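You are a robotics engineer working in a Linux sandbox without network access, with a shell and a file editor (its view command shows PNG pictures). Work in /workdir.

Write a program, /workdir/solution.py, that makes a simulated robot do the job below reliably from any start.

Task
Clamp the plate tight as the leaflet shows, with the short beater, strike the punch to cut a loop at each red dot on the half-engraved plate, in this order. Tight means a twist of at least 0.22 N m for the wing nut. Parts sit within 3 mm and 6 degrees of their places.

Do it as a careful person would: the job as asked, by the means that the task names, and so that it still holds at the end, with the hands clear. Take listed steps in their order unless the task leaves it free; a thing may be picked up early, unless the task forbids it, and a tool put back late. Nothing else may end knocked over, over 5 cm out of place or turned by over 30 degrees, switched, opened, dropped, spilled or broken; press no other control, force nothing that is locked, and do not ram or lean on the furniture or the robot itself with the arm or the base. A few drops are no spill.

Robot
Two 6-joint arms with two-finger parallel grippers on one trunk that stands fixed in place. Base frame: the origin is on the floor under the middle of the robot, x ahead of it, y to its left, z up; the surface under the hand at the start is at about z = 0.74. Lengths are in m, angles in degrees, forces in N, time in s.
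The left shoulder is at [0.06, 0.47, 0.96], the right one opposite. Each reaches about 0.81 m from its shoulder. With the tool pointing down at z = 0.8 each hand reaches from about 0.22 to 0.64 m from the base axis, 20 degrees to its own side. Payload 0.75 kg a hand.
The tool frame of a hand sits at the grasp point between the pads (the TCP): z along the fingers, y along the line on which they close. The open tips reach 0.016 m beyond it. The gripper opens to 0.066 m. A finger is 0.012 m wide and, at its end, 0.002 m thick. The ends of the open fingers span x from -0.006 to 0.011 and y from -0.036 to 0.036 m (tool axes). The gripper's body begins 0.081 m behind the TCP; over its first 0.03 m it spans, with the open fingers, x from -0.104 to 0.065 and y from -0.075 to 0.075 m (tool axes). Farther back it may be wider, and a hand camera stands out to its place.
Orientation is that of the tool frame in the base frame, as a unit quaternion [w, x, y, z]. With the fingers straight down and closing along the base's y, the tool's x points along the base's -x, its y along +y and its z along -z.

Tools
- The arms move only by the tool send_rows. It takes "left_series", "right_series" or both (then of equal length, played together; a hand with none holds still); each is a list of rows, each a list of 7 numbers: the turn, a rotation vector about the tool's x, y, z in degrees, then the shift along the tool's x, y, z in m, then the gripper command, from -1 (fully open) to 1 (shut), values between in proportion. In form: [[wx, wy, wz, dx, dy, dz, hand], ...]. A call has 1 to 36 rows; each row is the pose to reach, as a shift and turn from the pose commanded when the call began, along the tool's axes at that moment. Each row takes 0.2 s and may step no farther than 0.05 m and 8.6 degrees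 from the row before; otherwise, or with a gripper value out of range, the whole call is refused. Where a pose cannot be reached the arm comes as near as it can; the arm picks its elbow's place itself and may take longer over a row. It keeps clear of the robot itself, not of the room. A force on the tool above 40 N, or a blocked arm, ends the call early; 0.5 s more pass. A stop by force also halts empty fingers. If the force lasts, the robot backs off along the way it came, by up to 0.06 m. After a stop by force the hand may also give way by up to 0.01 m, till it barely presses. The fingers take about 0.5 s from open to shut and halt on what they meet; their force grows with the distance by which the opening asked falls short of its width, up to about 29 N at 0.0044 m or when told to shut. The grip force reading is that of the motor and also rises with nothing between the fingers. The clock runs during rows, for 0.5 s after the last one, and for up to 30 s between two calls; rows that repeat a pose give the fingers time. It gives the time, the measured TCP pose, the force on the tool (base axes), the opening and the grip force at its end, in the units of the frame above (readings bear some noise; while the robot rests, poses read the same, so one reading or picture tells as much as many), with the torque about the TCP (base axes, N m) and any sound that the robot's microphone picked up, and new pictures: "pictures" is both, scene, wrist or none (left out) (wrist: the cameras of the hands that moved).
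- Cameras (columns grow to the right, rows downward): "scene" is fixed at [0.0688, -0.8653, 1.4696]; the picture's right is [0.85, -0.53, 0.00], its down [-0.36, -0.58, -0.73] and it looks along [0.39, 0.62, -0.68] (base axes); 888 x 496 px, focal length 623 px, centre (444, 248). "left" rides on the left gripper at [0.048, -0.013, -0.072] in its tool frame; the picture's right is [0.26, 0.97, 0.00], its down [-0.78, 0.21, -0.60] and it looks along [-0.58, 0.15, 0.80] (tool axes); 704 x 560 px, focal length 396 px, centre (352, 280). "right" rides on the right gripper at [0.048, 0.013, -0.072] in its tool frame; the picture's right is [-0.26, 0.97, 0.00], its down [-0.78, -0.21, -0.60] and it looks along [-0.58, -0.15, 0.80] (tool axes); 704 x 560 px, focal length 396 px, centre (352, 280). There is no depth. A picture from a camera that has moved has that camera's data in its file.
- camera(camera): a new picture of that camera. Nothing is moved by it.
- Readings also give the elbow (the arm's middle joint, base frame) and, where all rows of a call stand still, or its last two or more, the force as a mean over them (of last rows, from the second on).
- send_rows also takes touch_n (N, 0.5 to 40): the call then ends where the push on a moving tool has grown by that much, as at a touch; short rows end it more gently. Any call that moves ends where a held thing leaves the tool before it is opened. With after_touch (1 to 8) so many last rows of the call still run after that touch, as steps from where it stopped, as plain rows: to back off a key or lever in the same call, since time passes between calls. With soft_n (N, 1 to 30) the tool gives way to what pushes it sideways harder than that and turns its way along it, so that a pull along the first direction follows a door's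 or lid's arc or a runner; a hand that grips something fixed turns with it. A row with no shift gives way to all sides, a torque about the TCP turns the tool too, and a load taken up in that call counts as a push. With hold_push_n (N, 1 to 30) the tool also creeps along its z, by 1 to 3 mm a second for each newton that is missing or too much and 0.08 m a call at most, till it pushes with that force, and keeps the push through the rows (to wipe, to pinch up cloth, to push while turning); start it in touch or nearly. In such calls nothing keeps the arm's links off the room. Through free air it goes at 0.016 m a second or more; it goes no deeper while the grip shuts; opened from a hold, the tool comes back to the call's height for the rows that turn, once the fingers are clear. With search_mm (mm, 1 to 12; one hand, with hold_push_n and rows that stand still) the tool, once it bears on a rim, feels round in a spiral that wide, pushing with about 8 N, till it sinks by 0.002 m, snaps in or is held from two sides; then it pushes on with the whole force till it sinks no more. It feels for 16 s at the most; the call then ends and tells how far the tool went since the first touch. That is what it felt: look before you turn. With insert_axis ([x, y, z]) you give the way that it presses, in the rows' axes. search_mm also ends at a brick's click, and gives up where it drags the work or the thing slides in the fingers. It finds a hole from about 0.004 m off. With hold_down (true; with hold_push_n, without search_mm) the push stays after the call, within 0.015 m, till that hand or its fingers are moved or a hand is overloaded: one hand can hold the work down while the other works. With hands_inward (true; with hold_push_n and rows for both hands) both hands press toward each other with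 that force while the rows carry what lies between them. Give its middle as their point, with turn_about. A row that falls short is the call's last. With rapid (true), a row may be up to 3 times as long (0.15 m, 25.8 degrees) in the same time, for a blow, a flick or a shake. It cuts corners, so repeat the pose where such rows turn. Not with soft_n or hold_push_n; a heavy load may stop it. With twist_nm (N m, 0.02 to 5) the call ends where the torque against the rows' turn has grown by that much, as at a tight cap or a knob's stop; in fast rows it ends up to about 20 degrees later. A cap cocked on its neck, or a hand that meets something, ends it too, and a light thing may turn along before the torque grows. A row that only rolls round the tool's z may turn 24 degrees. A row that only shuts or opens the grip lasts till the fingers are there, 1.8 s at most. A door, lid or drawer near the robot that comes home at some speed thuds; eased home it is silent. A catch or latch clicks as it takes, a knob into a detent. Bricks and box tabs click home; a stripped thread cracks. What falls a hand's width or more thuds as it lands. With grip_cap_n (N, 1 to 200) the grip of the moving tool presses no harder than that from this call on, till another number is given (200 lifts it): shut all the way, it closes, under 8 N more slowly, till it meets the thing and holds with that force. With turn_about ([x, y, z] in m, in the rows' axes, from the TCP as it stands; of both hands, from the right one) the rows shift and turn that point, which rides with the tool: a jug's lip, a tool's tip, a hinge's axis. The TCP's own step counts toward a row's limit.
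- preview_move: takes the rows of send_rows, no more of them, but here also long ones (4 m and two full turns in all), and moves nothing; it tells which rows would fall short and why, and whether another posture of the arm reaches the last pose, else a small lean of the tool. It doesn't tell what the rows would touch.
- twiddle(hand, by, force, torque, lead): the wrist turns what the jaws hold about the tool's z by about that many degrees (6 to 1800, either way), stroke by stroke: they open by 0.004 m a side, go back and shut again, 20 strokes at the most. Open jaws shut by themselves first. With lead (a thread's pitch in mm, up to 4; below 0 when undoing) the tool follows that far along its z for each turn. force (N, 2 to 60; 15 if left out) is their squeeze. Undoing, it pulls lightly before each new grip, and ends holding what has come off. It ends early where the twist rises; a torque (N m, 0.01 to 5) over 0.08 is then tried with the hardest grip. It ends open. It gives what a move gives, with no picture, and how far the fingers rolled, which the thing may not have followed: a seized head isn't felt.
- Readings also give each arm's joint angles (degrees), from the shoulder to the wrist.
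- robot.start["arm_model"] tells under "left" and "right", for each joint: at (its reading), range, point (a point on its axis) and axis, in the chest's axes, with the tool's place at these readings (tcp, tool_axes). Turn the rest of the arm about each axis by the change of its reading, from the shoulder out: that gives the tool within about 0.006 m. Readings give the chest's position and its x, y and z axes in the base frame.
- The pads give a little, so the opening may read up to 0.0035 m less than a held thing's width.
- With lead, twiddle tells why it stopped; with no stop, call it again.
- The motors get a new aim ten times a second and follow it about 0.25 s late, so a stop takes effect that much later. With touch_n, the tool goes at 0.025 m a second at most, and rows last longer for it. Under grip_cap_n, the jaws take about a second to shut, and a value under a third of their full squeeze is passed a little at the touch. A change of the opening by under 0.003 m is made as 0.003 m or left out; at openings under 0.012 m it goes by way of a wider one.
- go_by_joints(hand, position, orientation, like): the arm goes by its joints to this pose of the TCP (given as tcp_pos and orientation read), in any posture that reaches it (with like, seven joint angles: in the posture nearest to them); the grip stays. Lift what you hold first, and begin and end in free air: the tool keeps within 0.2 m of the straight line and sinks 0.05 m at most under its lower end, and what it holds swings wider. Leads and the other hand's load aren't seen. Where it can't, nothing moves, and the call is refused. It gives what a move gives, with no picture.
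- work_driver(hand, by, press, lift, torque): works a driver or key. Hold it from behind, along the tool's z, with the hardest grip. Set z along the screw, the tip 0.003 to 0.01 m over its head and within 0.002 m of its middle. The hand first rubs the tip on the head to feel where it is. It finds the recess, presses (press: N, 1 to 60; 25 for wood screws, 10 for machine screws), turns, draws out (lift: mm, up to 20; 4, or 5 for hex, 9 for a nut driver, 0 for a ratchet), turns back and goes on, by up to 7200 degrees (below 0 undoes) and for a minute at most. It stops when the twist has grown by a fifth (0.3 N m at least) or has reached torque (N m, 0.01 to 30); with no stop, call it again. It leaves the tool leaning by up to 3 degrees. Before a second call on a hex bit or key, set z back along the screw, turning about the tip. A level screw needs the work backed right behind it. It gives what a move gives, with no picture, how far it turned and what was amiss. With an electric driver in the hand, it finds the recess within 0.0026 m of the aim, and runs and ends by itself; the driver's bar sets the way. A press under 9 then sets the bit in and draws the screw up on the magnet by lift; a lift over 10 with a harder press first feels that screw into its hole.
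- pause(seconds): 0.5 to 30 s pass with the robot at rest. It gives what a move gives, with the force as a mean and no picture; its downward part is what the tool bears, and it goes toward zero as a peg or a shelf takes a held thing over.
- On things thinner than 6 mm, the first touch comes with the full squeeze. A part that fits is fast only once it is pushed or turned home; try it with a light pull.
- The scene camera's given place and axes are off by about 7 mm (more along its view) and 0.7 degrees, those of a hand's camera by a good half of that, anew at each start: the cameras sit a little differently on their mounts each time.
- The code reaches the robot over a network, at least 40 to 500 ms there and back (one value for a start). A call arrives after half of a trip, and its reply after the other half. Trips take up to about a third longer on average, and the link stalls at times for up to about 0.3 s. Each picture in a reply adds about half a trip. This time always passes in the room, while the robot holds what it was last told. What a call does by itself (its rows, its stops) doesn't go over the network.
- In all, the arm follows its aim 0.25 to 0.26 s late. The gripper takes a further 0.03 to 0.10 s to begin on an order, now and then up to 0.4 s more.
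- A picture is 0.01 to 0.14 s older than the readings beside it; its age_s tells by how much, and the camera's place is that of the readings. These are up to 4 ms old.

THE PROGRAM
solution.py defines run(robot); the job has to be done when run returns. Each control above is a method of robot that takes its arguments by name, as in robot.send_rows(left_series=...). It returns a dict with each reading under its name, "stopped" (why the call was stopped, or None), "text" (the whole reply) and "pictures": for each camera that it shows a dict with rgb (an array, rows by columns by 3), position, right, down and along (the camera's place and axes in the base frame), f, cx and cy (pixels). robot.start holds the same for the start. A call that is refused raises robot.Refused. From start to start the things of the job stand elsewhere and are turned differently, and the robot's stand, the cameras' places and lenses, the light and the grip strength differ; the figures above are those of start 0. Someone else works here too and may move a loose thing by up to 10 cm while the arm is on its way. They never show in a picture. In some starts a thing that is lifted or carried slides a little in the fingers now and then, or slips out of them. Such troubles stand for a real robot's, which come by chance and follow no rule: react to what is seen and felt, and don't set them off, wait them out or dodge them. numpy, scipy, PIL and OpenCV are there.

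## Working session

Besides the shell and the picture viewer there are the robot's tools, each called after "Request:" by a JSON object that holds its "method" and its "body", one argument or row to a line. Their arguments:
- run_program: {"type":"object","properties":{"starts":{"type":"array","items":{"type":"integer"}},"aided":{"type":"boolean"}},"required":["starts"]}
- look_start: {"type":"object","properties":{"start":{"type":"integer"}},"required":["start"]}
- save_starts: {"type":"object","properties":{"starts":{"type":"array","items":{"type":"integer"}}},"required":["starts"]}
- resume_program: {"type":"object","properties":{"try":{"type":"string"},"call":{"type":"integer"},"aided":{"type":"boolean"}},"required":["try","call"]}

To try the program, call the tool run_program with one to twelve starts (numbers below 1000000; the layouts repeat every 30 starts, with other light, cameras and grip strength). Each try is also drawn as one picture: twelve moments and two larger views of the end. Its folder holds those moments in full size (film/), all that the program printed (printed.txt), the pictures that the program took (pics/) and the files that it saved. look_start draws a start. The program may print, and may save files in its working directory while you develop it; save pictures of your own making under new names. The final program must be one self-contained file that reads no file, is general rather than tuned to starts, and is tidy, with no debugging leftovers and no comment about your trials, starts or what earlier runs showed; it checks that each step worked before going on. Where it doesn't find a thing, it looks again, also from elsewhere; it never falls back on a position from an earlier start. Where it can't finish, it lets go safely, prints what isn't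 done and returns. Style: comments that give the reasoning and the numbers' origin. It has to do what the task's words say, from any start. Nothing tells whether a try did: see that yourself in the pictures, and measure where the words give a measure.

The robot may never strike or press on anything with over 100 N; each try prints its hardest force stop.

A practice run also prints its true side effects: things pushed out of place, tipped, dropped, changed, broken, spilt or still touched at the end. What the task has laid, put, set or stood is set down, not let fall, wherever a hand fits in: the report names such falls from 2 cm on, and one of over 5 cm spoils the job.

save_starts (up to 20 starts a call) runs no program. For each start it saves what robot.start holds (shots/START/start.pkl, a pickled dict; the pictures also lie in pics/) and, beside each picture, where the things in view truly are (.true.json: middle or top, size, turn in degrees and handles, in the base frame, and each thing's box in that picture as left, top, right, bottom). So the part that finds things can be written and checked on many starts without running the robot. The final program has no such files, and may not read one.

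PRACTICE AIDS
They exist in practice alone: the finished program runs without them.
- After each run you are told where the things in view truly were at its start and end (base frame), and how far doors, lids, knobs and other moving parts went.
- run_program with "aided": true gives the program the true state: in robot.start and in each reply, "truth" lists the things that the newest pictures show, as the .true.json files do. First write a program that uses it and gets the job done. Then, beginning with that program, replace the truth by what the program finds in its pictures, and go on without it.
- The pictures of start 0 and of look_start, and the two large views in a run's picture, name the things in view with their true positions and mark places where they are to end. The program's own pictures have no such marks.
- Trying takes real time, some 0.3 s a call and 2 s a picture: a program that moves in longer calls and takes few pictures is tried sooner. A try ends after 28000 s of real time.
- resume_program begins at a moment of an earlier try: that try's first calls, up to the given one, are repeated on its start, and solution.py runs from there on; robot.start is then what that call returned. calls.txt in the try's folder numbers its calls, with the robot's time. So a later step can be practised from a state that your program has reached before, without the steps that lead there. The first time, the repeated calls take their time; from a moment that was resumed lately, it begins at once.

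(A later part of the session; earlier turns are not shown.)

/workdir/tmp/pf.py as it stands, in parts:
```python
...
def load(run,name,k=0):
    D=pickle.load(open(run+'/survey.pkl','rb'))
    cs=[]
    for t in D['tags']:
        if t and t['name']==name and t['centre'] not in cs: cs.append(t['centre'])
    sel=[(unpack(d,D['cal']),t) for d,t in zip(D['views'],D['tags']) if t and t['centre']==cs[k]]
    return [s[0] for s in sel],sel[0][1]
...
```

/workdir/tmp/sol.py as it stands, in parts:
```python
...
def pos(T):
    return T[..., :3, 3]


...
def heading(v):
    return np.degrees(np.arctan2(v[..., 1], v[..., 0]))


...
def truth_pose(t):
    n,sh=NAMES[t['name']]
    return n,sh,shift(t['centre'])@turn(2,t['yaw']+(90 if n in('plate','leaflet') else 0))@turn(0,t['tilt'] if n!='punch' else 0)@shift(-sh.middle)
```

Request:
{"method": "run_program", "body": {
  "starts": [80,81,82,83,84,85,86,87,88,89],
  "aided": true
}}

```text
start 80: the program ran to its end; ended at 94 s after 43 calls; force stops 0; side effects: none; picture: runs/015_start80/film.png
truly, at the start (base frame, m): round anvil middle [0.495, 0.36, 0.749], turned 94.0 degrees; leather ring middle [0.622, 0.108, 0.749], turned -6.0 degrees; half-engraved plate middle [0.362, 0.151, 0.754], turned -165.0 degrees; heel post middle [0.636, -0.189, 0.76], turned 47.0 degrees; clamp strap middle [0.377, -0.626, 0.746], turned -49.0 degrees; heel post middle [0.625, -0.382, 0.76], turned -15.0 degrees; clamp strap middle [0.521, -0.402, 0.746], turned -119.0 degrees; heel post middle [0.361, -0.333, 0.76], turned -31.0 degrees; clamp strap middle [0.29, -0.402, 0.746], turned 75.0 degrees; wing nut middle [0.714, -0.429, 0.747], turned -72.0 degrees; wing nut middle [0.605, -0.252, 0.747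], turned -38.0 degrees; wing nut middle [0.304, -0.298, 0.747], turned -149.0 degrees; short beater middle [0.415, -0.537, 0.762], turned 3.0 degrees; teal punch middle [0.636, 0.247, 0.806], turned -91.0 degrees; punch stand middle [0.637, 0.25, 0.761], turned -91.0 degrees
truly, at the end (base frame, m): round anvil middle [0.495, 0.36, 0.749], turned 94.0 degrees; leather ring middle [0.622, 0.108, 0.749], turned -6.0 degrees; half-engraved plate middle [0.362, 0.151, 0.754], turned -165.0 degrees; heel post middle [0.636, -0.189, 0.76], turned 47.0 degrees; clamp strap middle [0.377, -0.626, 0.746], turned -49.0 degrees; heel post middle [0.625, -0.382, 0.76], turned -15.0 degrees; clamp strap middle [0.521, -0.402, 0.746], turned -119.0 degrees; heel post middle [0.361, -0.333, 0.76], turned -31.0 degrees; clamp strap middle [0.29, -0.402, 0.746], turned 75.0 degrees; wing nut middle [0.714, -0.429, 0.747], turned -72.0 degrees; wing nut middle [0.605, -0.252, 0.747], turned -38.0 degrees; wing nut middle [0.304, -0.298, 0.747], turned -149.0 degrees; short beater middle [0.415, -0.537, 0.762], turned 3.0 degrees; teal punch middle [0.636, 0.247, 0.806], turned -91.0 degrees; punch stand middle [0.637, 0.25, 0.761], turned -91.0 degrees
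10 0.75 [ 456.59 -107.44  770.15    0.48]

start 81: the program ran to its end; ended at 104 s after 43 calls; force stops 0; side effects: none; picture: runs/015_start81/film.png
truly, at the start (base frame, m): round anvil middle [0.492, 0.383, 0.749], turned 80.0 degrees; leather ring middle [0.615, 0.183, 0.749], turned -90.0 degrees; half-engraved plate middle [0.405, 0.227, 0.754], turned -178.0 degrees; heel post middle [0.392, -0.212, 0.76], turned 90.0 degrees; clamp strap middle [0.634, -0.203, 0.746], turned 23.0 degrees; heel post middle [0.637, -0.257, 0.76], turned 101.0 degrees; clamp strap middle [0.326, -0.432, 0.746], turned -158.0 degrees; heel post middle [0.691, -0.321, 0.76], turned -134.0 degrees; clamp strap middle [0.62, -0.362, 0.746], turned 38.0 degrees; wing nut middle [0.583, -0.297, 0.747], turned -9.0 degrees; wing nut middle [0.743, -0.334, 0.747], turned -100.0 degrees; wing nut middle [0.329, -0.318, 0.747], turned 31.0 degrees; short beater middle [0.471, -0.403, 0.762], turned 106.0 degrees
truly, at the end (base frame, m): round anvil middle [0.492, 0.383, 0.749], turned 80.0 degrees; leather ring middle [0.615, 0.183, 0.749], turned -90.0 degrees; half-engraved plate middle [0.405, 0.227, 0.754], turned -178.0 degrees; heel post middle [0.392, -0.212, 0.76], turned 90.0 degrees; clamp strap middle [0.634, -0.203, 0.746], turned 23.0 degrees; heel post middle [0.637, -0.257, 0.76], turned 101.0 degrees; clamp strap middle [0.326, -0.432, 0.746], turned -158.0 degrees; heel post middle [0.691, -0.321, 0.76], turned -134.0 degrees; clamp strap middle [0.62, -0.362, 0.746], turned 38.0 degrees; wing nut middle [0.583, -0.297, 0.747], turned -9.0 degrees; wing nut middle [0.743, -0.334, 0.747], turned -100.0 degrees; wing nut middle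 [0.329, -0.318, 0.747], turned 31.0 degrees; short beater middle [0.471, -0.403, 0.762], turned 106.0 degrees; teal punch middle [0.622, 0.357, 0.806], turned -93.0 degrees; punch stand middle [0.623, 0.36, 0.761], turned -93.0 degrees
10 0.69 [501.32 -60.58 770.17  -0.2 ]

start 82: the program ran to its end; ended at 85 s after 43 calls; force stops 0; side effects: none; picture: runs/015_start82/film.png
truly, at the start (base frame, m): round anvil middle [0.475, 0.495, 0.749], turned 166.0 degrees; leather ring middle [0.569, 0.308, 0.749], turned -15.0 degrees; half-engraved plate middle [0.342, 0.326, 0.754], turned -168.0 degrees; heel post middle [0.34, -0.151, 0.76], turned 11.0 degrees; clamp strap middle [0.274, -0.067, 0.746], turned -144.0 degrees; heel post middle [0.598, -0.227, 0.76], turned -141.0 degrees; clamp strap middle [0.411, -0.229, 0.746], turned 174.0 degrees; heel post middle [0.427, -0.121, 0.76], turned -41.0 degrees; clamp strap middle [0.304, -0.344, 0.746], turned 105.0 degrees; wing nut middle [0.305, -0.226, 0.747], turned 4.0 degrees; wing nut middle [0.542, -0.26, 0.747], turned -64.0 degrees; wing nut middle [0.556, -0.104, 0.747], turned -13.0 degrees; short beater middle [0.558, -0.433, 0.762], turned 74.0 degrees
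truly, at the end (base frame, m): round anvil middle [0.475, 0.495, 0.749], turned 166.0 degrees; leather ring middle [0.569, 0.308, 0.749], turned -15.0 degrees; half-engraved plate middle [0.342, 0.326, 0.754], turned -168.0 degrees; heel post middle [0.34, -0.151, 0.76], turned 11.0 degrees; clamp strap middle [0.274, -0.067, 0.746], turned -144.0 degrees; heel post middle [0.598, -0.227, 0.76], turned -141.0 degrees; clamp strap middle [0.411, -0.229, 0.746], turned 174.0 degrees; heel post middle [0.427, -0.121, 0.76], turned -41.0 degrees; clamp strap middle [0.304, -0.344, 0.746], turned 105.0 degrees; wing nut middle [0.305, -0.226, 0.747], turned 4.0 degrees; wing nut middle [0.542, -0.26, 0.747], turned -64.0 degrees; wing nut middle [0.556, -0.104, 0.747], turned -13.0 degrees; short beater middle [0.558, -0.433, 0.762], turned 74.0 degrees; teal punch middle [0.608, 0.457, 0.806], turned -79.0 degrees; punch stand middle [0.609, 0.459, 0.761], turned -79.0 degrees
9 0.64 [451.83  37.26 769.84  -0.01]

start 83: the program ran to its end; ended at 84 s after 43 calls; force stops 0; side effects: none; picture: runs/015_start83/film.png
truly, at the start (base frame, m): round anvil middle [0.383, 0.42, 0.749], turned -1.0 degrees; leather ring middle [0.576, 0.287, 0.749], turned -87.0 degrees; half-engraved plate middle [0.378, 0.272, 0.754], turned -172.0 degrees; heel post middle [0.472, -0.21, 0.76], turned 13.0 degrees; clamp strap middle [0.544, -0.166, 0.746], turned -90.0 degrees; heel post middle [0.621, -0.263, 0.76], turned 17.0 degrees; clamp strap middle [0.625, -0.17, 0.746], turned 83.0 degrees; heel post middle [0.336, -0.132, 0.76], turned 79.0 degrees; clamp strap middle [0.412, -0.257, 0.746], turned -40.0 degrees; wing nut middle [0.41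, -0.152, 0.747], turned -86.0 degrees; wing nut middle [0.683, -0.151, 0.747], turned 76.0 degrees; wing nut middle [0.52, -0.307, 0.747], turned -133.0 degrees; short beater middle [0.65, -0.437, 0.762], turned 175.0 degrees; teal punch middle [0.529, 0.442, 0.806], turned -118.0 degrees
truly, at the end (base frame, m): round anvil middle [0.383, 0.42, 0.749], turned -1.0 degrees; leather ring middle [0.576, 0.287, 0.749], turned -87.0 degrees; half-engraved plate middle [0.378, 0.272, 0.754], turned -172.0 degrees; heel post middle [0.472, -0.21, 0.76], turned 13.0 degrees; clamp strap middle [0.544, -0.166, 0.746], turned -90.0 degrees; heel post middle [0.621, -0.263, 0.76], turned 17.0 degrees; clamp strap middle [0.625, -0.17, 0.746], turned 83.0 degrees; clamp strap middle [0.412, -0.257, 0.746], turned -40.0 degrees; wing nut middle [0.41, -0.152, 0.747], turned -86.0 degrees; wing nut middle [0.683, -0.151, 0.747], turned 76.0 degrees; wing nut middle [0.52, -0.307, 0.747], turned -133.0 degrees; short beater middle [0.65, -0.437, 0.762], turned 175.0 degrees; teal punch middle [0.529, 0.442, 0.806], turned -118.0 degrees; punch stand middle [0.531, 0.443, 0.761], turned -118.0 degrees
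9 0.55 [501.92  40.25 770.35  -0.04]

start 84: the program ran to its end; ended at 92 s after 43 calls; force stops 0; side effects: none; picture: runs/015_start84/film.png
truly, at the start (base frame, m): round anvil middle [0.444, 0.498, 0.749], turned 166.0 degrees; leather ring middle [0.608, 0.298, 0.749], turned 88.0 degrees; half-engraved plate middle [0.401, 0.306, 0.754], turned -86.0 degrees; heel post middle [0.63, -0.24, 0.76], turned 43.0 degrees; clamp strap middle [0.525, -0.321, 0.746], turned -131.0 degrees; heel post middle [0.616, -0.181, 0.76], turned -90.0 degrees; clamp strap middle [0.375, -0.129, 0.746], turned 111.0 degrees; heel post middle [0.492, -0.12, 0.76], turned -177.0 degrees; clamp strap middle [0.54, -0.217, 0.746], turned -175.0 degrees; wing nut middle [0.688, -0.365, 0.747], turned 100.0 degrees; wing nut middle [0.372, -0.195, 0.747], turned 180.0 degrees; wing nut middle [0.649, -0.116, 0.747], turned 126.0 degrees; short beater middle [0.525, -0.476, 0.762], turned 150.0 degrees
truly, at the end (base frame, m): round anvil middle [0.444, 0.498, 0.749], turned 166.0 degrees; leather ring middle [0.608, 0.298, 0.749], turned 88.0 degrees; half-engraved plate middle [0.401, 0.306, 0.754], turned -86.0 degrees; heel post middle [0.63, -0.24, 0.76], turned 43.0 degrees; clamp strap middle [0.525, -0.321, 0.746], turned -131.0 degrees; heel post middle [0.616, -0.181, 0.76], turned -90.0 degrees; clamp strap middle [0.375, -0.129, 0.746], turned 111.0 degrees; heel post middle [0.492, -0.12, 0.76], turned -177.0 degrees; clamp strap middle [0.54, -0.217, 0.746], turned -175.0 degrees; wing nut middle [0.688, -0.365, 0.747], turned 100.0 degrees; wing nut middle [0.649, -0.116, 0.747], turned 126.0 degrees; short beater middle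 [0.525, -0.476, 0.762], turned 150.0 degrees; teal punch middle [0.565, 0.454, 0.806], turned -52.0 degrees; punch stand middle [0.564, 0.456, 0.761], turned -52.0 degrees
10 0.56 [506.16  36.27 770.41  -0.32]

start 85: the program ran to its end; ended at 88 s after 43 calls; force stops 0; side effects: none; picture: runs/015_start85/film.png
truly, at the start (base frame, m): round anvil middle [0.457, 0.417, 0.749], turned -73.0 degrees; leather ring middle [0.553, 0.24, 0.749], turned -110.0 degrees; half-engraved plate middle [0.338, 0.249, 0.754], turned -90.0 degrees; heel post middle [0.465, -0.369, 0.76], turned 93.0 degrees; clamp strap middle [0.648, -0.319, 0.746], turned -1.0 degrees; heel post middle [0.266, -0.474, 0.76], turned 22.0 degrees; clamp strap middle [0.504, -0.29, 0.746], turned 149.0 degrees; heel post middle [0.634, -0.48, 0.76], turned -117.0 degrees; clamp strap middle [0.272, -0.371, 0.746], turned -62.0 degrees; wing nut middle [0.369, -0.307, 0.747], turned -84.0 degrees; wing nut middle [0.333, -0.171, 0.747], turned 159.0 degrees; wing nut middle [0.607, -0.159, 0.747], turned -28.0 degrees; short beater middle [0.45, -0.425, 0.762], turned 0.0 degrees
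truly, at the end (base frame, m): round anvil middle [0.457, 0.417, 0.749], turned -73.0 degrees; leather ring middle [0.553, 0.24, 0.749], turned -110.0 degrees; half-engraved plate middle [0.338, 0.249, 0.754], turned -90.0 degrees; heel post middle [0.465, -0.369, 0.76], turned 93.0 degrees; clamp strap middle [0.648, -0.319, 0.746], turned -1.0 degrees; heel post middle [0.266, -0.474, 0.76], turned 22.0 degrees; clamp strap middle [0.504, -0.29, 0.746], turned 149.0 degrees; heel post middle [0.634, -0.48, 0.76], turned -117.0 degrees; clamp strap middle [0.272, -0.371, 0.746], turned -62.0 degrees; wing nut middle [0.369, -0.307, 0.747], turned -84.0 degrees; wing nut middle [0.607, -0.159, 0.747], turned -28.0 degrees; short beater middle [0.45, -0.425, 0.762], turned 0.0 degrees; teal punch middle [0.597, 0.4, 0.806], turned -88.0 degrees; punch stand middle [0.598, 0.402, 0.761], turned -88.0 degrees
10 0.63 [456.61 -11.08 770.2    0.08]

start 86: the program ran to its end; ended at 97 s after 43 calls; force stops 0; side effects: none; picture: runs/015_start86/film.png
truly, at the start (base frame, m): round anvil middle [0.422, 0.453, 0.749], turned 86.0 degrees; leather ring middle [0.606, 0.258, 0.749], turned -86.0 degrees; half-engraved plate middle [0.402, 0.26, 0.754], turned 11.0 degrees; heel post middle [0.419, -0.132, 0.76], turned 154.0 degrees; clamp strap middle [0.498, -0.184, 0.746], turned -134.0 degrees; heel post middle [0.651, -0.228, 0.76], turned 49.0 degrees; clamp strap middle [0.508, -0.342, 0.746], turned 137.0 degrees; heel post middle [0.644, -0.085, 0.76], turned -64.0 degrees; clamp strap middle [0.68, -0.286, 0.746], turned -172.0 degrees; wing nut middle [0.365, -0.139, 0.747], turned 74.0 degrees; wing nut middle [0.755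, -0.262, 0.747], turned 65.0 degrees; wing nut middle [0.32, -0.03, 0.747], turned -70.0 degrees; short beater middle [0.563, -0.441, 0.762], turned 12.0 degrees
truly, at the end (base frame, m): round anvil middle [0.422, 0.453, 0.749], turned 86.0 degrees; leather ring middle [0.606, 0.258, 0.749], turned -86.0 degrees; half-engraved plate middle [0.402, 0.26, 0.754], turned 11.0 degrees; heel post middle [0.419, -0.132, 0.76], turned 154.0 degrees; clamp strap middle [0.498, -0.184, 0.746], turned -134.0 degrees; heel post middle [0.651, -0.228, 0.76], turned 49.0 degrees; clamp strap middle [0.508, -0.342, 0.746], turned 137.0 degrees; heel post middle [0.644, -0.085, 0.76], turned -64.0 degrees; clamp strap middle [0.68, -0.286, 0.746], turned -172.0 degrees; wing nut middle [0.365, -0.139, 0.747], turned 74.0 degrees; wing nut middle [0.755, -0.262, 0.747], turned 65.0 degrees; wing nut middle [0.32, -0.03, 0.747], turned -70.0 degrees; short beater middle [0.563, -0.441, 0.762], turned 12.0 degrees; teal punch middle [0.687, 0.407, 0.806], turned -125.0 degrees
8 0.82 [506.41  40.59 770.28  -0.29]

start 87: the program ran to its end; ended at 89 s after 43 calls; force stops 0; side effects: none; picture: runs/015_start87/film.png
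truly, at the start (base frame, m): round anvil middle [0.486, 0.472, 0.749], turned -54.0 degrees; leather ring middle [0.56, 0.295, 0.749], turned -112.0 degrees; half-engraved plate middle [0.344, 0.333, 0.754], turned -86.0 degrees; heel post middle [0.328, -0.194, 0.76], turned 73.0 degrees; clamp strap middle [0.514, -0.322, 0.746], turned 23.0 degrees; heel post middle [0.645, -0.014, 0.76], turned -7.0 degrees; clamp strap middle [0.434, -0.213, 0.746], turned 35.0 degrees; heel post middle [0.383, -0.141, 0.76], turned 109.0 degrees; clamp strap middle [0.581, -0.254, 0.746], turned -83.0 degrees; wing nut middle [0.51, -0.243, 0.747], turned 1.0 degrees; wing nut middle [0.335, -0.383, 0.747], turned -42.0 degrees; wing nut middle [0.607, -0.097, 0.747], turned -39.0 degrees; short beater middle [0.526, -0.426, 0.762], turned 3.0 degrees
truly, at the end (base frame, m): round anvil middle [0.486, 0.472, 0.749], turned -54.0 degrees; leather ring middle [0.56, 0.295, 0.749], turned -112.0 degrees; half-engraved plate middle [0.344, 0.333, 0.754], turned -86.0 degrees; heel post middle [0.328, -0.194, 0.76], turned 73.0 degrees; clamp strap middle [0.514, -0.322, 0.746], turned 23.0 degrees; heel post middle [0.645, -0.014, 0.76], turned -7.0 degrees; clamp strap middle [0.434, -0.213, 0.746], turned 35.0 degrees; heel post middle [0.383, -0.141, 0.76], turned 109.0 degrees; clamp strap middle [0.581, -0.254, 0.746], turned -83.0 degrees; wing nut middle [0.51, -0.243, 0.747], turned 1.0 degrees; wing nut middle [0.335, -0.383, 0.747], turned -42.0 degrees; wing nut middle [0.607, -0.097, 0.747], turned -39.0 degrees; short beater middle [0.526, -0.426, 0.762], turned 3.0 degrees; teal punch middle [0.595, 0.449, 0.806], turned -57.0 degrees; punch stand middle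 [0.594, 0.451, 0.761], turned -57.0 degrees
9 0.79 [454.47  35.77 769.92  -0.5 ]

start 88: the program ran to its end; ended at 85 s after 43 calls; force stops 0; side effects: none; picture: runs/015_start88/film.png
truly, at the start (base frame, m): round anvil middle [0.348, 0.469, 0.749], turned -159.0 degrees; leather ring middle [0.534, 0.27, 0.749], turned -93.0 degrees; half-engraved plate middle [0.349, 0.258, 0.754], turned -95.0 degrees; heel post middle [0.586, -0.188, 0.76], turned -96.0 degrees; clamp strap middle [0.295, -0.225, 0.746], turned -168.0 degrees; heel post middle [0.405, -0.204, 0.76], turned 120.0 degrees; clamp strap middle [0.465, -0.224, 0.746], turned -109.0 degrees; heel post middle [0.34, -0.292, 0.76], turned 85.0 degrees; clamp strap middle [0.426, -0.334, 0.746], turned -107.0 degrees; wing nut middle [0.514, -0.359, 0.747], turned 12.0 degrees; wing nut middle [0.614, -0.126, 0.747], turned -23.0 degrees; wing nut middle [0.656, -0.261, 0.747], turned 127.0 degrees; short beater middle [0.494, -0.478, 0.762], turned -169.0 degrees
truly, at the end (base frame, m): round anvil middle [0.348, 0.469, 0.749], turned -159.0 degrees; leather ring middle [0.534, 0.27, 0.749], turned -93.0 degrees; half-engraved plate middle [0.349, 0.258, 0.754], turned -95.0 degrees; heel post middle [0.586, -0.188, 0.76], turned -96.0 degrees; clamp strap middle [0.295, -0.225, 0.746], turned -168.0 degrees; heel post middle [0.405, -0.204, 0.76], turned 120.0 degrees; clamp strap middle [0.465, -0.224, 0.746], turned -109.0 degrees; clamp strap middle [0.426, -0.334, 0.746], turned -107.0 degrees; wing nut middle [0.514, -0.359, 0.747], turned 12.0 degrees; wing nut middle [0.614, -0.126, 0.747], turned -23.0 degrees; wing nut middle [0.656, -0.261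, 0.747], turned 127.0 degrees; short beater middle [0.494, -0.478, 0.762], turned -169.0 degrees; teal punch middle [0.665, 0.273, 0.806], turned -104.0 degrees; punch stand middle [0.667, 0.275, 0.761], turned -104.0 degrees
10 0.69 [456.92 -10.43 770.4   -0.08]

start 89: the program ran to its end; ended at 91 s after 43 calls; force stops 0; side effects: none; picture: runs/015_start89/film.png
truly, at the start (base frame, m): round anvil middle [0.53, 0.397, 0.749], turned -75.0 degrees; leather ring middle [0.576, 0.251, 0.749], turned -89.0 degrees; half-engraved plate middle [0.384, 0.248, 0.754], turned -88.0 degrees; heel post middle [0.5, -0.385, 0.76], turned -132.0 degrees; clamp strap middle [0.465, -0.307, 0.746], turned 90.0 degrees; heel post middle [0.376, -0.166, 0.76], turned 17.0 degrees; clamp strap middle [0.367, -0.328, 0.746], turned 61.0 degrees; heel post middle [0.362, -0.253, 0.76], turned 55.0 degrees; clamp strap middle [0.382, -0.48, 0.746], turned 57.0 degrees; wing nut middle [0.742, -0.369, 0.747], turned 91.0 degrees; wing nut middle [0.654, -0.253, 0.747], turned 74.0 degrees; wing nut middle [0.557, -0.335, 0.747], turned 160.0 degrees; short beater middle [0.682, -0.539, 0.762], turned 172.0 degrees
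truly, at the end (base frame, m): round anvil middle [0.53, 0.397, 0.749], turned -75.0 degrees; leather ring middle [0.576, 0.251, 0.749], turned -89.0 degrees; half-engraved plate middle [0.384, 0.248, 0.754], turned -88.0 degrees; heel post middle [0.5, -0.385, 0.76], turned -132.0 degrees; clamp strap middle [0.465, -0.307, 0.746], turned 90.0 degrees; heel post middle [0.376, -0.166, 0.76], turned 17.0 degrees; clamp strap middle [0.367, -0.328, 0.746], turned 61.0 degrees; heel post middle [0.362, -0.253, 0.76], turned 55.0 degrees; clamp strap middle [0.382, -0.48, 0.746], turned 57.0 degrees; wing nut middle [0.742, -0.369, 0.747], turned 91.0 degrees; wing nut middle [0.654, -0.253, 0.747], turned 74.0 degrees; wing nut middle [0.557, -0.335, 0.747], turned 160.0 degrees; short beater middle [0.682, -0.539, 0.762], turned 172.0 degrees; teal punch middle [0.712, 0.262, 0.806], turned -97.0 degrees; punch stand middle [0.713, 0.265, 0.761], turned -97.0 degrees
10 0.52 [501.87 -60.15 770.16  -0.  ]
```

```bash
cd /workdir
cat > tmp/lay.py <<'E'
from sol import *
import glob
out={}
for k in range(30):
    D=pickle.load(open(glob.glob('runs/01[345]_start%d/survey.pkl'%(k+60))[0],'rb')); P=[]
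    for t in D['truth']:
        n,sh,T=truth_pose(t)
        if not any(m==n and np.linalg.norm(pos(U)-pos(T))<.01 for m,U in P): P.append([n,T])
    out[k]=dict(parts=P,block=D['block']); lf=[T for n,T in P if n=='leaflet']
    print(k,len(P),(pos(D['block'])[:2]*1e3).round(),[((pos(T)-pos(D['block']))[:2]*1e3).round().tolist()+[round(heading(T[:3,0]))] for T in lf])
pickle.dump(out,open('layouts.pkl','wb'))
E
cd tmp; python3 lay.py
```

```text
0 16 [450. -62.] [[254.0, -60.0, -4]]
1 16 [458.  -7.] [[255.0, -71.0, 2]]
2 16 [461. -59.] [[183.0, 23.0, -4]]
3 16 [ 507. -112.] [[236.0, -23.0, 2]]
4 16 [ 456. -105.] [[230.0, 15.0, -1]]
5 16 [ 459. -105.] [[230.0, 99.0, -4]]
6 16 [504. -62.] [[240.0, 61.0, -2]]
7 16 [455.  -9.] [[250.0, -2.0, -1]]
8 16 [504.  39.] [[232.0, -88.0, -3]]
9 16 [450.  -8.] [[252.0, 33.0, 5]]
10 16 [458. -10.] [[231.0, -114.0, 5]]
11 16 [497. -66.] [[213.0, 4.0, 0]]
12 16 [ 453. -112.] [[266.0, -7.0, -1]]
13 16 [458.  45.] [[236.0, 23.0, 5]]
14 16 [507. -12.] [[225.0, -14.0, 0]]
15 16 [506.  37.] [[243.0, -0.0, 1]]
16 16 [502. -63.] [[229.0, 48.0, 2]]
17 16 [ 449. -112.] [[230.0, -2.0, 1]]
18 16 [455.  -5.] [[207.0, -1.0, 7]]
19 16 [508. -65.] [[221.0, -6.0, -3]]
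20 16 [ 457. -107.] [[260.0, -48.0, 0]]
21 16 [501. -61.] [[231.0, 16.0, -8]]
22 16 [452.  37.] [[258.0, 39.0, -3]]
23 16 [502.  40.] [[239.0, 60.0, -7]]
24 16 [506.  36.] [[227.0, 21.0, -4]]
25 16 [457. -11.] [[237.0, 24.0, 5]]
26 16 [506.  41.] [[229.0, -48.0, 10]]
27 16 [454.  36.] [[236.0, -9.0, -4]]
28 16 [457. -10.] [[247.0, -0.0, -2]]
29 16 [502. -60.] [[222.0, -26.0, -7]]
```

```bash
cd /workdir; ls; ls src tmp; cat build.sh; wc -l src/*
```

```text
__pycache__
build.sh
old
pics
runs
shots
solution.py
src
start0
tmp
tools_montage.py
src:
10_kin.py
20_shapes.py
30_vision.py
40_arm.py
50_calib.py
60_plan.py
dev_close.py
dev_survey.py
dev_util.py

tmp:
G.pkl
a.png
b.png
ba0.py
ba1.py
ba2.py
blk.py
c1.py
c_anvil.png
c_beater.png
c_nut.png
c_plate.png
c_post.png
c_punch.png
c_ring.png
c_strap.png
carve.py
edge.py
f_fg.py
f_fg2.py
f_nut.py
f_pl.py
f_pl2.py
f_rest.py
f_rest2.py
fr.py
fr2.py
grid.py
km.py
lay.py
layouts.pkl
lib.py
m0.png
m1.png
m2.png
occ-1.npy
occ1.npy
p1.py
pf.py
poses.pkl
runs
sol.py
tmp
tools_montage.py
v1.py
v2.py
#!/bin/bash
# build.sh [dev files...]
cd /workdir; cat src/[0-9]*.py > solution.py
if [ $# -gt 0 ]; then cat src/dev_util.py >> solution.py; for f in "$@"; do cat src/dev_$f.py >> solution.py; done; fi
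cat src/[0-9]*.py src/dev_util.py > tmp/sol.py
python3 -m py_compile solution.py && echo built $(wc -l < solution.py)
  160 src/10_kin.py
  168 src/20_shapes.py
  208 src/30_vision.py
  124 src/40_arm.py
  120 src/50_calib.py
  194 src/60_plan.py
   24 src/dev_close.py
   33 src/dev_survey.py
   68 src/dev_util.py
 1099 total
```

```bash
cd /workdir; cat src/10_kin.py src/20_shapes.py
```

```text
import copy

import cv2
import numpy as np
from scipy.optimize import least_squares
from scipy.spatial import ConvexHull
from scipy.spatial.transform import Rotation

MM = 0.001
EX, EY, EZ = np.eye(3)
TABLE = 0.74                                   # height of the table top, from the task


class Failed(Exception):
    """A step did not work out; the message says which."""


def note(*words):
    print(*words, flush=True)


# ----------------------------------------------------------------------------------------------
# Poses (4 x 4 matrices, angles in degrees; everything also works on stacks of them)
# ----------------------------------------------------------------------------------------------

def unit(v):
    return v / (np.linalg.norm(v, axis=-1, keepdims=True) + 1e-12)


def turn(axis, degrees):
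    """Pose that turns about the x, y or z axis (0, 1, 2)."""
    a = np.radians(degrees)
    T = np.zeros(np.shape(a) + (4, 4))
    i, j = (axis + 1) % 3, (axis + 2) % 3
    T[..., axis, axis] = T[..., 3, 3] = 1
    T[..., i, i] = T[..., j, j] = np.cos(a)
    T[..., j, i] = np.sin(a)
    T[..., i, j] = -np.sin(a)
    return T


def shift(x, y=None, z=None):
    """Pose that shifts by a vector, or by three numbers."""
    v = np.asarray(x, float) if y is None else np.stack(np.broadcast_arrays(x, y, z), -1)
    T = np.zeros(v.shape[:-1] + (4, 4)) + np.eye(4)
    T[..., :3, 3] = v
    return T


def twist(v):
    """Pose from a shift and a rotation vector in radians (six numbers)."""
    T = shift(v[:3])
    T[:3, :3] = Rotation.from_rotvec(v[3:]).as_matrix()
    return T


def untwist(T):
    return np.concatenate([pos(T), Rotation.from_matrix(T[..., :3, :3]).as_rotvec()], -1)


def inv(T):
    return np.linalg.inv(T)


def pos(T):
    return T[..., :3, 3]


def apply(T, points):
    return points @ np.swapaxes(T[..., :3, :3], -1, -2) + T[..., None, :3, 3]


def angle_between(a, b):
    return np.degrees(np.arccos(np.clip((unit(a) * unit(b)).sum(-1), -1, 1)))


def heading(v):
    return np.degrees(np.arctan2(v[..., 1], v[..., 0]))


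def wrap(degrees, period=360):
    return (degrees + period / 2) % period - period / 2


def about(point, T):
    """The motion T, carried out about a point instead of the origin."""
    return shift(point) @ T @ shift(-np.asarray(point))


def pointing(yaw, pitch=0.0):
    """Tool axes with the fingers down and closing across `yaw`, then tipped forward by `pitch`."""
    return turn(2, yaw) @ turn(1, 180 - np.asarray(pitch, float))


# ----------------------------------------------------------------------------------------------
# Arm kinematics. Lengths and joint ranges are those of robot.start["arm_model"]; the left arm's
# joints 1, 4 and 6 count the other way round.
# ----------------------------------------------------------------------------------------------

SIDES = ("left", "right")
SHOULDER = {"left": np.array([0.06, 0.47, 0.96]), "right": np.array([0.06, -0.47, 0.96])}
JOINT_SIGN = {"left": np.array([-1, 1, 1, -1, 1, -1.0]), "right": np.ones(6)}
UPPER_ARM, FOREARM, HAND = np.array([0.05955, 0, 0.3]), 0.3, 0.2
# Ranges with room for offsets and friction. The elbow stays bent by 9 degrees and the wrist by
# 14, since rows are poses and a straight elbow or wrist leaves the joints undetermined.
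Q_LOW = np.array([-100, -60, 20, -165, 14, -168.0])
Q_HIGH = np.array([100, 69, 165, 165, 121, 168.0])


def links(side, q):
    """Frames after each of the six joints; the last one is the tool's."""
    waist = shift(SHOULDER[side]) @ turn(2, q[..., 0])
    upper = waist @ turn(1, q[..., 1])
    fore = upper @ shift(UPPER_ARM) @ turn(1, q[..., 2])
    rolled = fore @ shift(FOREARM * EZ) @ turn(2, q[..., 3])
    wrist = rolled @ turn(1, q[..., 4])
    return waist, upper, fore, rolled, wrist, wrist @ shift(HAND * EZ) @ turn(2, q[..., 5])


def fk(side, q):
    return links(side, q)[-1]


def ik(side, T):
    """Joint angles for tool poses, elbow up; NaN where the arm is too short."""
    w = pos(T) - HAND * T[..., :3, 2] - SHOULDER[side]
    upper, crook = np.linalg.norm(UPPER_ARM), np.arctan2(UPPER_ARM[0], UPPER_ARM[2])
    c = ((w ** 2).sum(-1) - upper ** 2 - FOREARM ** 2) / (2 * upper * FOREARM)
    bend = np.where(abs(c) <= 1, np.arccos(np.clip(c, -1, 1)), np.nan)
    lean = (np.arctan2(np.hypot(w[..., 0], w[..., 1]), w[..., 2])
            - np.arctan2(FOREARM * np.sin(bend), upper + FOREARM * np.cos(bend)))
    q1, q2, q3 = heading(w), np.degrees(lean - crook), np.degrees(bend + crook)
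    M = turn(1, -q2 - q3) @ turn(2, -q1) @ T
    q5 = np.degrees(np.arccos(np.clip(M[..., 2, 2], -1, 1)))
    q6 = np.degrees(np.arctan2(M[..., 2, 1], -M[..., 2, 0]))
    return np.stack([q1, q2, q3, heading(M[..., :3, 2]), q5, q6], -1)


def joint_room(q):
    """Degrees left to the nearest end of a joint's range; below zero if out of reach."""
    return np.nan_to_num(np.minimum(q - Q_LOW, Q_HIGH - q).min(-1), nan=-99.0)


def jacobian(side, q):
    """Shift (m) and turn (rad) of the tool, in base axes, for one degree of each joint."""
    frames = links(side, q)
    axes = np.array([T[:3, k] for T, k in zip(frames, (2, 1, 1, 2, 1, 2))])
    arms = pos(frames[-1]) - np.array([pos(T) for T in frames])
    return np.radians(np.c_[np.cross(axes, arms), axes].T)


def gravity_torque(side, q, load):
    """N m on each joint from the links (about 0.8, 0.7 and 0.9 kg) and a load at the TCP."""
    frames = links(side, q)
    s, e, w, t = (pos(frames[k]) for k in (1, 2, 3, 5))
    masses = [(0.8, s + 0.7 * (e - s), 1), (0.73, e + 0.55 * (w - e), 2),
              (0.9, w + 0.4 * (t - w), 5), (load, t, 5)]
    return np.array([sum(np.cross(c - pos(T), -9.81 * m * EZ) @ T[:3, k]
                         for m, c, last in masses if j <= last)
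                     for j, (T, k) in enumerate(zip(frames, (2, 1, 1, 2, 1, 2)))])


# ----------------------------------------------------------------------------------------------
# Shapes. Each thing is a few convex solids; they give its outline in a picture, what it hides
# and what a hand must keep clear of. Sizes are in mm, measured with the hand cameras.
# ----------------------------------------------------------------------------------------------

class Solid:
    def __init__(self, corners, contrast=None):
        """`contrast`: how it differs from its surroundings in (lightness, redness, yellowness)."""
        self.corners = np.asarray(corners, float) * MM
        planes = ConvexHull(self.corners).equations
        self.planes = planes[np.unique(planes.round(5), axis=0, return_index=True)[1]]
        self.contrast = contrast

    def depth(self, points):
        """Distance outside the solid (too small near its edges, which is the safe side)."""
        return (points @ self.planes[:, :3].T + self.planes[:, 3]).max(-1)

    def roof(self, T, x, y):
        """Height of the solid's top over these places when it stands at T; zero beside it."""
        n = self.planes[:, :3] @ T[:3, :3].T
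        n[abs(n[:, 2]) < 1e-6, 2] = 1e-6
        z = (n @ pos(T) - self.planes[:, 3] - x[..., None] * n[:, 0] - y[..., None] * n[:, 1]) / n[:, 2]
        top = z[..., n[:, 2] > 0].min(-1)
        return np.where(top >= z[..., n[:, 2] < 0].max(-1), top, 0)

    def hides(self, eye, points, margin):
        """Whether the solid, grown by a margin, lies between the eye and each point."""
        start = self.planes[:, :3] @ eye + self.planes[:, 3] - margin
        slope = (points - eye) @ self.planes[:, :3].T
        t = -start / np.where(abs(slope) < 1e-9, 1e-9, slope)
        enters = np.where(slope < -1e-9, t, 0).max(1)
        leaves = np.where(slope >= -1e-9, t, 1).min(1)
        return enters < np.minimum(leaves, 1)


def circle(radius, z, at=(0, 0), n=48):
    a = np.arange(n) * 2 * np.pi / n
    return np.c_[at[0] + radius * np.cos(a), at[1] + radius * np.sin(a), np.full(n, z)]


def lathe(profile, at=(0, 0), n=48):
    """Corners of a round solid from (radius, height) pairs."""
    return np.concatenate([circle(r, z, at, n) for r, z in profile])


def box(x, y, z):
    return np.array([(a, b, c) for a in x for b in y for c in z], float)


class Rim:
    """A circular edge that is not on the outline: round a hole, or where two faces meet.

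    `half` says where it shows, on the side "near" to the eye, "far" from it or "all" round;
    `facing` is the way (up 1, down -1) from which it can be seen at all.
    """

    def __init__(self, radius, z, half, contrast=None, at=(0, 0), facing=1):
        self.radius, self.half, self.contrast, self.facing = radius * MM, half, contrast, facing
        self.centre = np.array([at[0], at[1], z]) * MM


class Shape:
    def __init__(self, solids, rims=(), outlined=None, hollow=None):
        """`outlined`: the solids whose outline is looked for; `hollow`: radius and floor of a hole."""
        self.solids, self.rims, self.hollow = list(solids), list(rims), hollow
        self.outlined = self.solids if outlined is None else list(outlined)
        self.corners = np.concatenate([s.corners for s in self.solids])
        self.middle = (self.corners.min(0) + self.corners.max(0)) / 2
        self.radius = np.linalg.norm(self.corners - self.middle, axis=1).max()


def cover(solid, step):
    """Points on a solid's surface, about `step` apart, its corners among them."""
    found = []
    for a, b, c in solid.corners[ConvexHull(solid.corners).simplices]:
        n = int(max(np.linalg.norm([a - b, b - c, c - a], axis=1)) / step * 1.5) + 1
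        u, v = np.nonzero(np.add.outer(np.arange(n + 1), np.arange(n + 1)) <= n)
        found.append(a + np.outer(u / n, b - a) + np.outer(v / n, c - a))
    found = np.concatenate(found)
    return np.r_[solid.corners, found[np.unique(np.floor(found / step), axis=0, return_index=True)[1]]]


# Contrasts of the materials against the grey table and the brown block.
GOLD, BLUE, BROWN, PALE = (0.25, 0, 0.8), (0, -0.6, -0.6), (0, 1.5, 0), (1, 0, 0)
STEEL_ON_WOOD, TEAL = (0.15, -1.2, 0), (0, -1, 0)

# The block's frame is at the middle of its top, with x towards the stud farthest from the robot.
BLOCK_HEIGHT, BLOCK_RADIUS = 30, 151.4
STUD_CIRCLE, STUD_HEIGHT, SOCKET_CIRCLE, SOCKET_HEIGHT, SCREW_CIRCLE = 108, 68.4, 135, 9.5, 125
STATIONS = (0, 120, -120)


def polar(radius, degrees):
    return radius * np.array([np.cos(np.radians(degrees)), np.sin(np.radians(degrees))])


def block_shape():
    slab = Solid(lathe([(BLOCK_RADIUS, -BLOCK_HEIGHT), (BLOCK_RADIUS, -1)], n=72))
    seen = [Solid(lathe([(53.4, 0), (53.4, 4.7)], n=72), PALE)]
    dark = tuple(-np.array(PALE))
    rims = [Rim(BLOCK_RADIUS, -1, "far", BROWN), Rim(25.5, 5.3, "near", dark), Rim(25.5, 0, "far", dark)]
    for a in STATIONS:
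        seen.append(Solid(lathe([(12.6, 0), (12.6, SOCKET_HEIGHT)], polar(SOCKET_CIRCLE, a)), (0.4, 0, 0.6)))
        seen.append(Solid(lathe([(3.85, 0), (3.85, STUD_HEIGHT - 1), (2.9, STUD_HEIGHT)],
                                polar(STUD_CIRCLE, a), 24), STEEL_ON_WOOD))
        rims.append(Rim(5.5, 0.5, "all", (0.5, -1, 0), polar(SCREW_CIRCLE, a + 60)))
    return Shape([slab] + seen, rims, outlined=seen)


BLOCK = block_shape()


def turned_shape(radius, height, chamfer):
    """A steel cylinder. Its colour is the table's, but the top's chamfer always shows."""
    profile = [(radius - chamfer, 0), (radius, chamfer), (radius, height - chamfer), (radius - chamfer, height)]
    return Shape([Solid(lathe(profile))],
                 [Rim(radius, height - chamfer, "near", PALE), Rim(radius, chamfer, "near", PALE, facing=-1)])


def beater_section(x, half_width, low, high):
    return np.r_[box((x,), (-half_width, half_width), (low + 5, high - 5)),
                 box((x,), (5 - half_width, half_width - 5), (low, high))]


# Every part's frame is at the middle of its foot, with z up as it sits in the finished job.
ANVIL = turned_shape(25, 18, 1)
POST = turned_shape(9, 40, 1)
RING = Shape([Solid(lathe([(70.4, 0), (72, 1.6), (72, 16.4), (70.4, 18)], n=72), BROWN)],
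             [Rim(54.5, 16.4, "near", (0, -1.5, 0)), Rim(54.5, 1.6, "far", (0, -1.5, 0))], hollow=(54.5, 0))
DOT_CIRCLE, DOT_ANGLES, PLATE_FLOOR = 52, (154, 180, 206), 9
PLATE = Shape([Solid(lathe([(74, 0), (80, 8), (85.5, 26), (84, 28)], n=72))],
              [Rim(85.1, 26.4, "all", (0.7, 0, 0.6)), Rim(82.6, 26.4, "all", (-0.7, 0, -0.3))]
              + [Rim(3, PLATE_FLOOR, "all", (0, 1, -0.5), polar(DOT_CIRCLE, a)) for a in DOT_ANGLES],
              outlined=[], hollow=(77, PLATE_FLOOR))
STRAP = Shape([Solid(box((-34, 34), (-9, 9), (0, 12)), BLUE)],
              [Rim(4.5, 12, "all", (-1, 0, 0)), Rim(4.5, 0, "all", (-1, 0, 0), facing=-1)])
WING = ((6.8, 2.5), (16.2, 6.4), (20.8, 14), (20.2, 21.7), (19.2, 24.2), (15.9, 25.5), (12, 24.6), (6.9, 11))
NUT = Shape([Solid(lathe([(9.7, 0), (7.8, 10.8)], n=32), GOLD)]
            + [Solid([(s * x, y, z) for x, z in WING for y in (-2.3, 2.3)], GOLD) for s in (1, -1)])
BEATER = Shape([Solid(np.concatenate([beater_section(*s) for s in sections]), BROWN) for sections in (
    ((125, 24, 3, 41), (121, 27.5, 0, 44), (68, 26.5, 0, 42), (-63, 15.5, 0, 31.5)),
    ((-62, 15.5, 0, 31.5), (-122, 15.4, 0, 29), (-125, 13.5, 2, 27)))])
PUNCH = Shape([Solid(lathe([(5.8, 25), (5.8, 97)], n=24), TEAL),
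               Solid(lathe([(5.8, 97), (8, 114), (7.5, 118), (4, 120)], n=24)),
               Solid(lathe([(1, 0), (5.8, 25)], n=24))])
STAND = Shape([Solid(lathe([(30, 0), (32, 2), (32, 40), (30, 42)]), (0.5, 0.3, 0.5))],
              [Rim(8, 42, "all", (-1, 0, 0))])
LEAFLET = Shape([Solid([(x, y, z) for y in (-210, 210) for x, z in ((0, 0), (0, 8), (110, 265), (193, 0))], PALE)])

# The hand in tool axes. A finger is a wedge that thickens from its tip; it is given for a shut
# hand and moves out by half the opening. The slim one is what the hand's own camera sees of it.
TIP, PAD_X, MAX_OPENING = 16 * MM, 2.8 * MM, 0.066
FINGER = Solid(np.concatenate([box((2.8 - w, 2.8 + w), (0, t), (z,)) for w, t, z in
                               ((5, 2, 16), (11, 10, 0), (24, 26, -30), (31, 38, -46), (24, 40, -66))]))
SLIM_FINGER = Solid(np.r_[box((-2.0, 7.7), (0, 2.1), (16,)), box((-28.5, 34.2), (7.0,), (-60,)),
                          box((-18, 23.6), (33.3,), (-60,))], (-1, 0, 0))
FINGER_EDGES = (((16.3, 18.9, -25), (7.9, 2.5, 15)), ((6.7, 0.07, 16), (-1, -0.05, 15.7)),
                ((-2.4, 0.05, 14.7), (-16.3, 3.8, -25)))
HAND_BODY = [Solid(box((-26, 22), (-88, 88), (-93, -64))),                        # rail
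             Solid(np.r_[box((20, 66), (-25, 25), (-86, -72)), box((40, 62), (-22, 22), (-64,))]),  # camera
             Solid(np.r_[box((-126, -40), (-38, 38), (-130, -108)), box((-116, -96), (-38, 38), (-88,))]),
             Solid(box((-42, 32), (-36, 36), (-215, -92)))]                        # motor and wrist


def both_fingers(opening):
    return [flip @ shift(0, opening / 2, 0) for flip in (np.eye(4), np.diag([1, -1, 1, 1.0]))]
```

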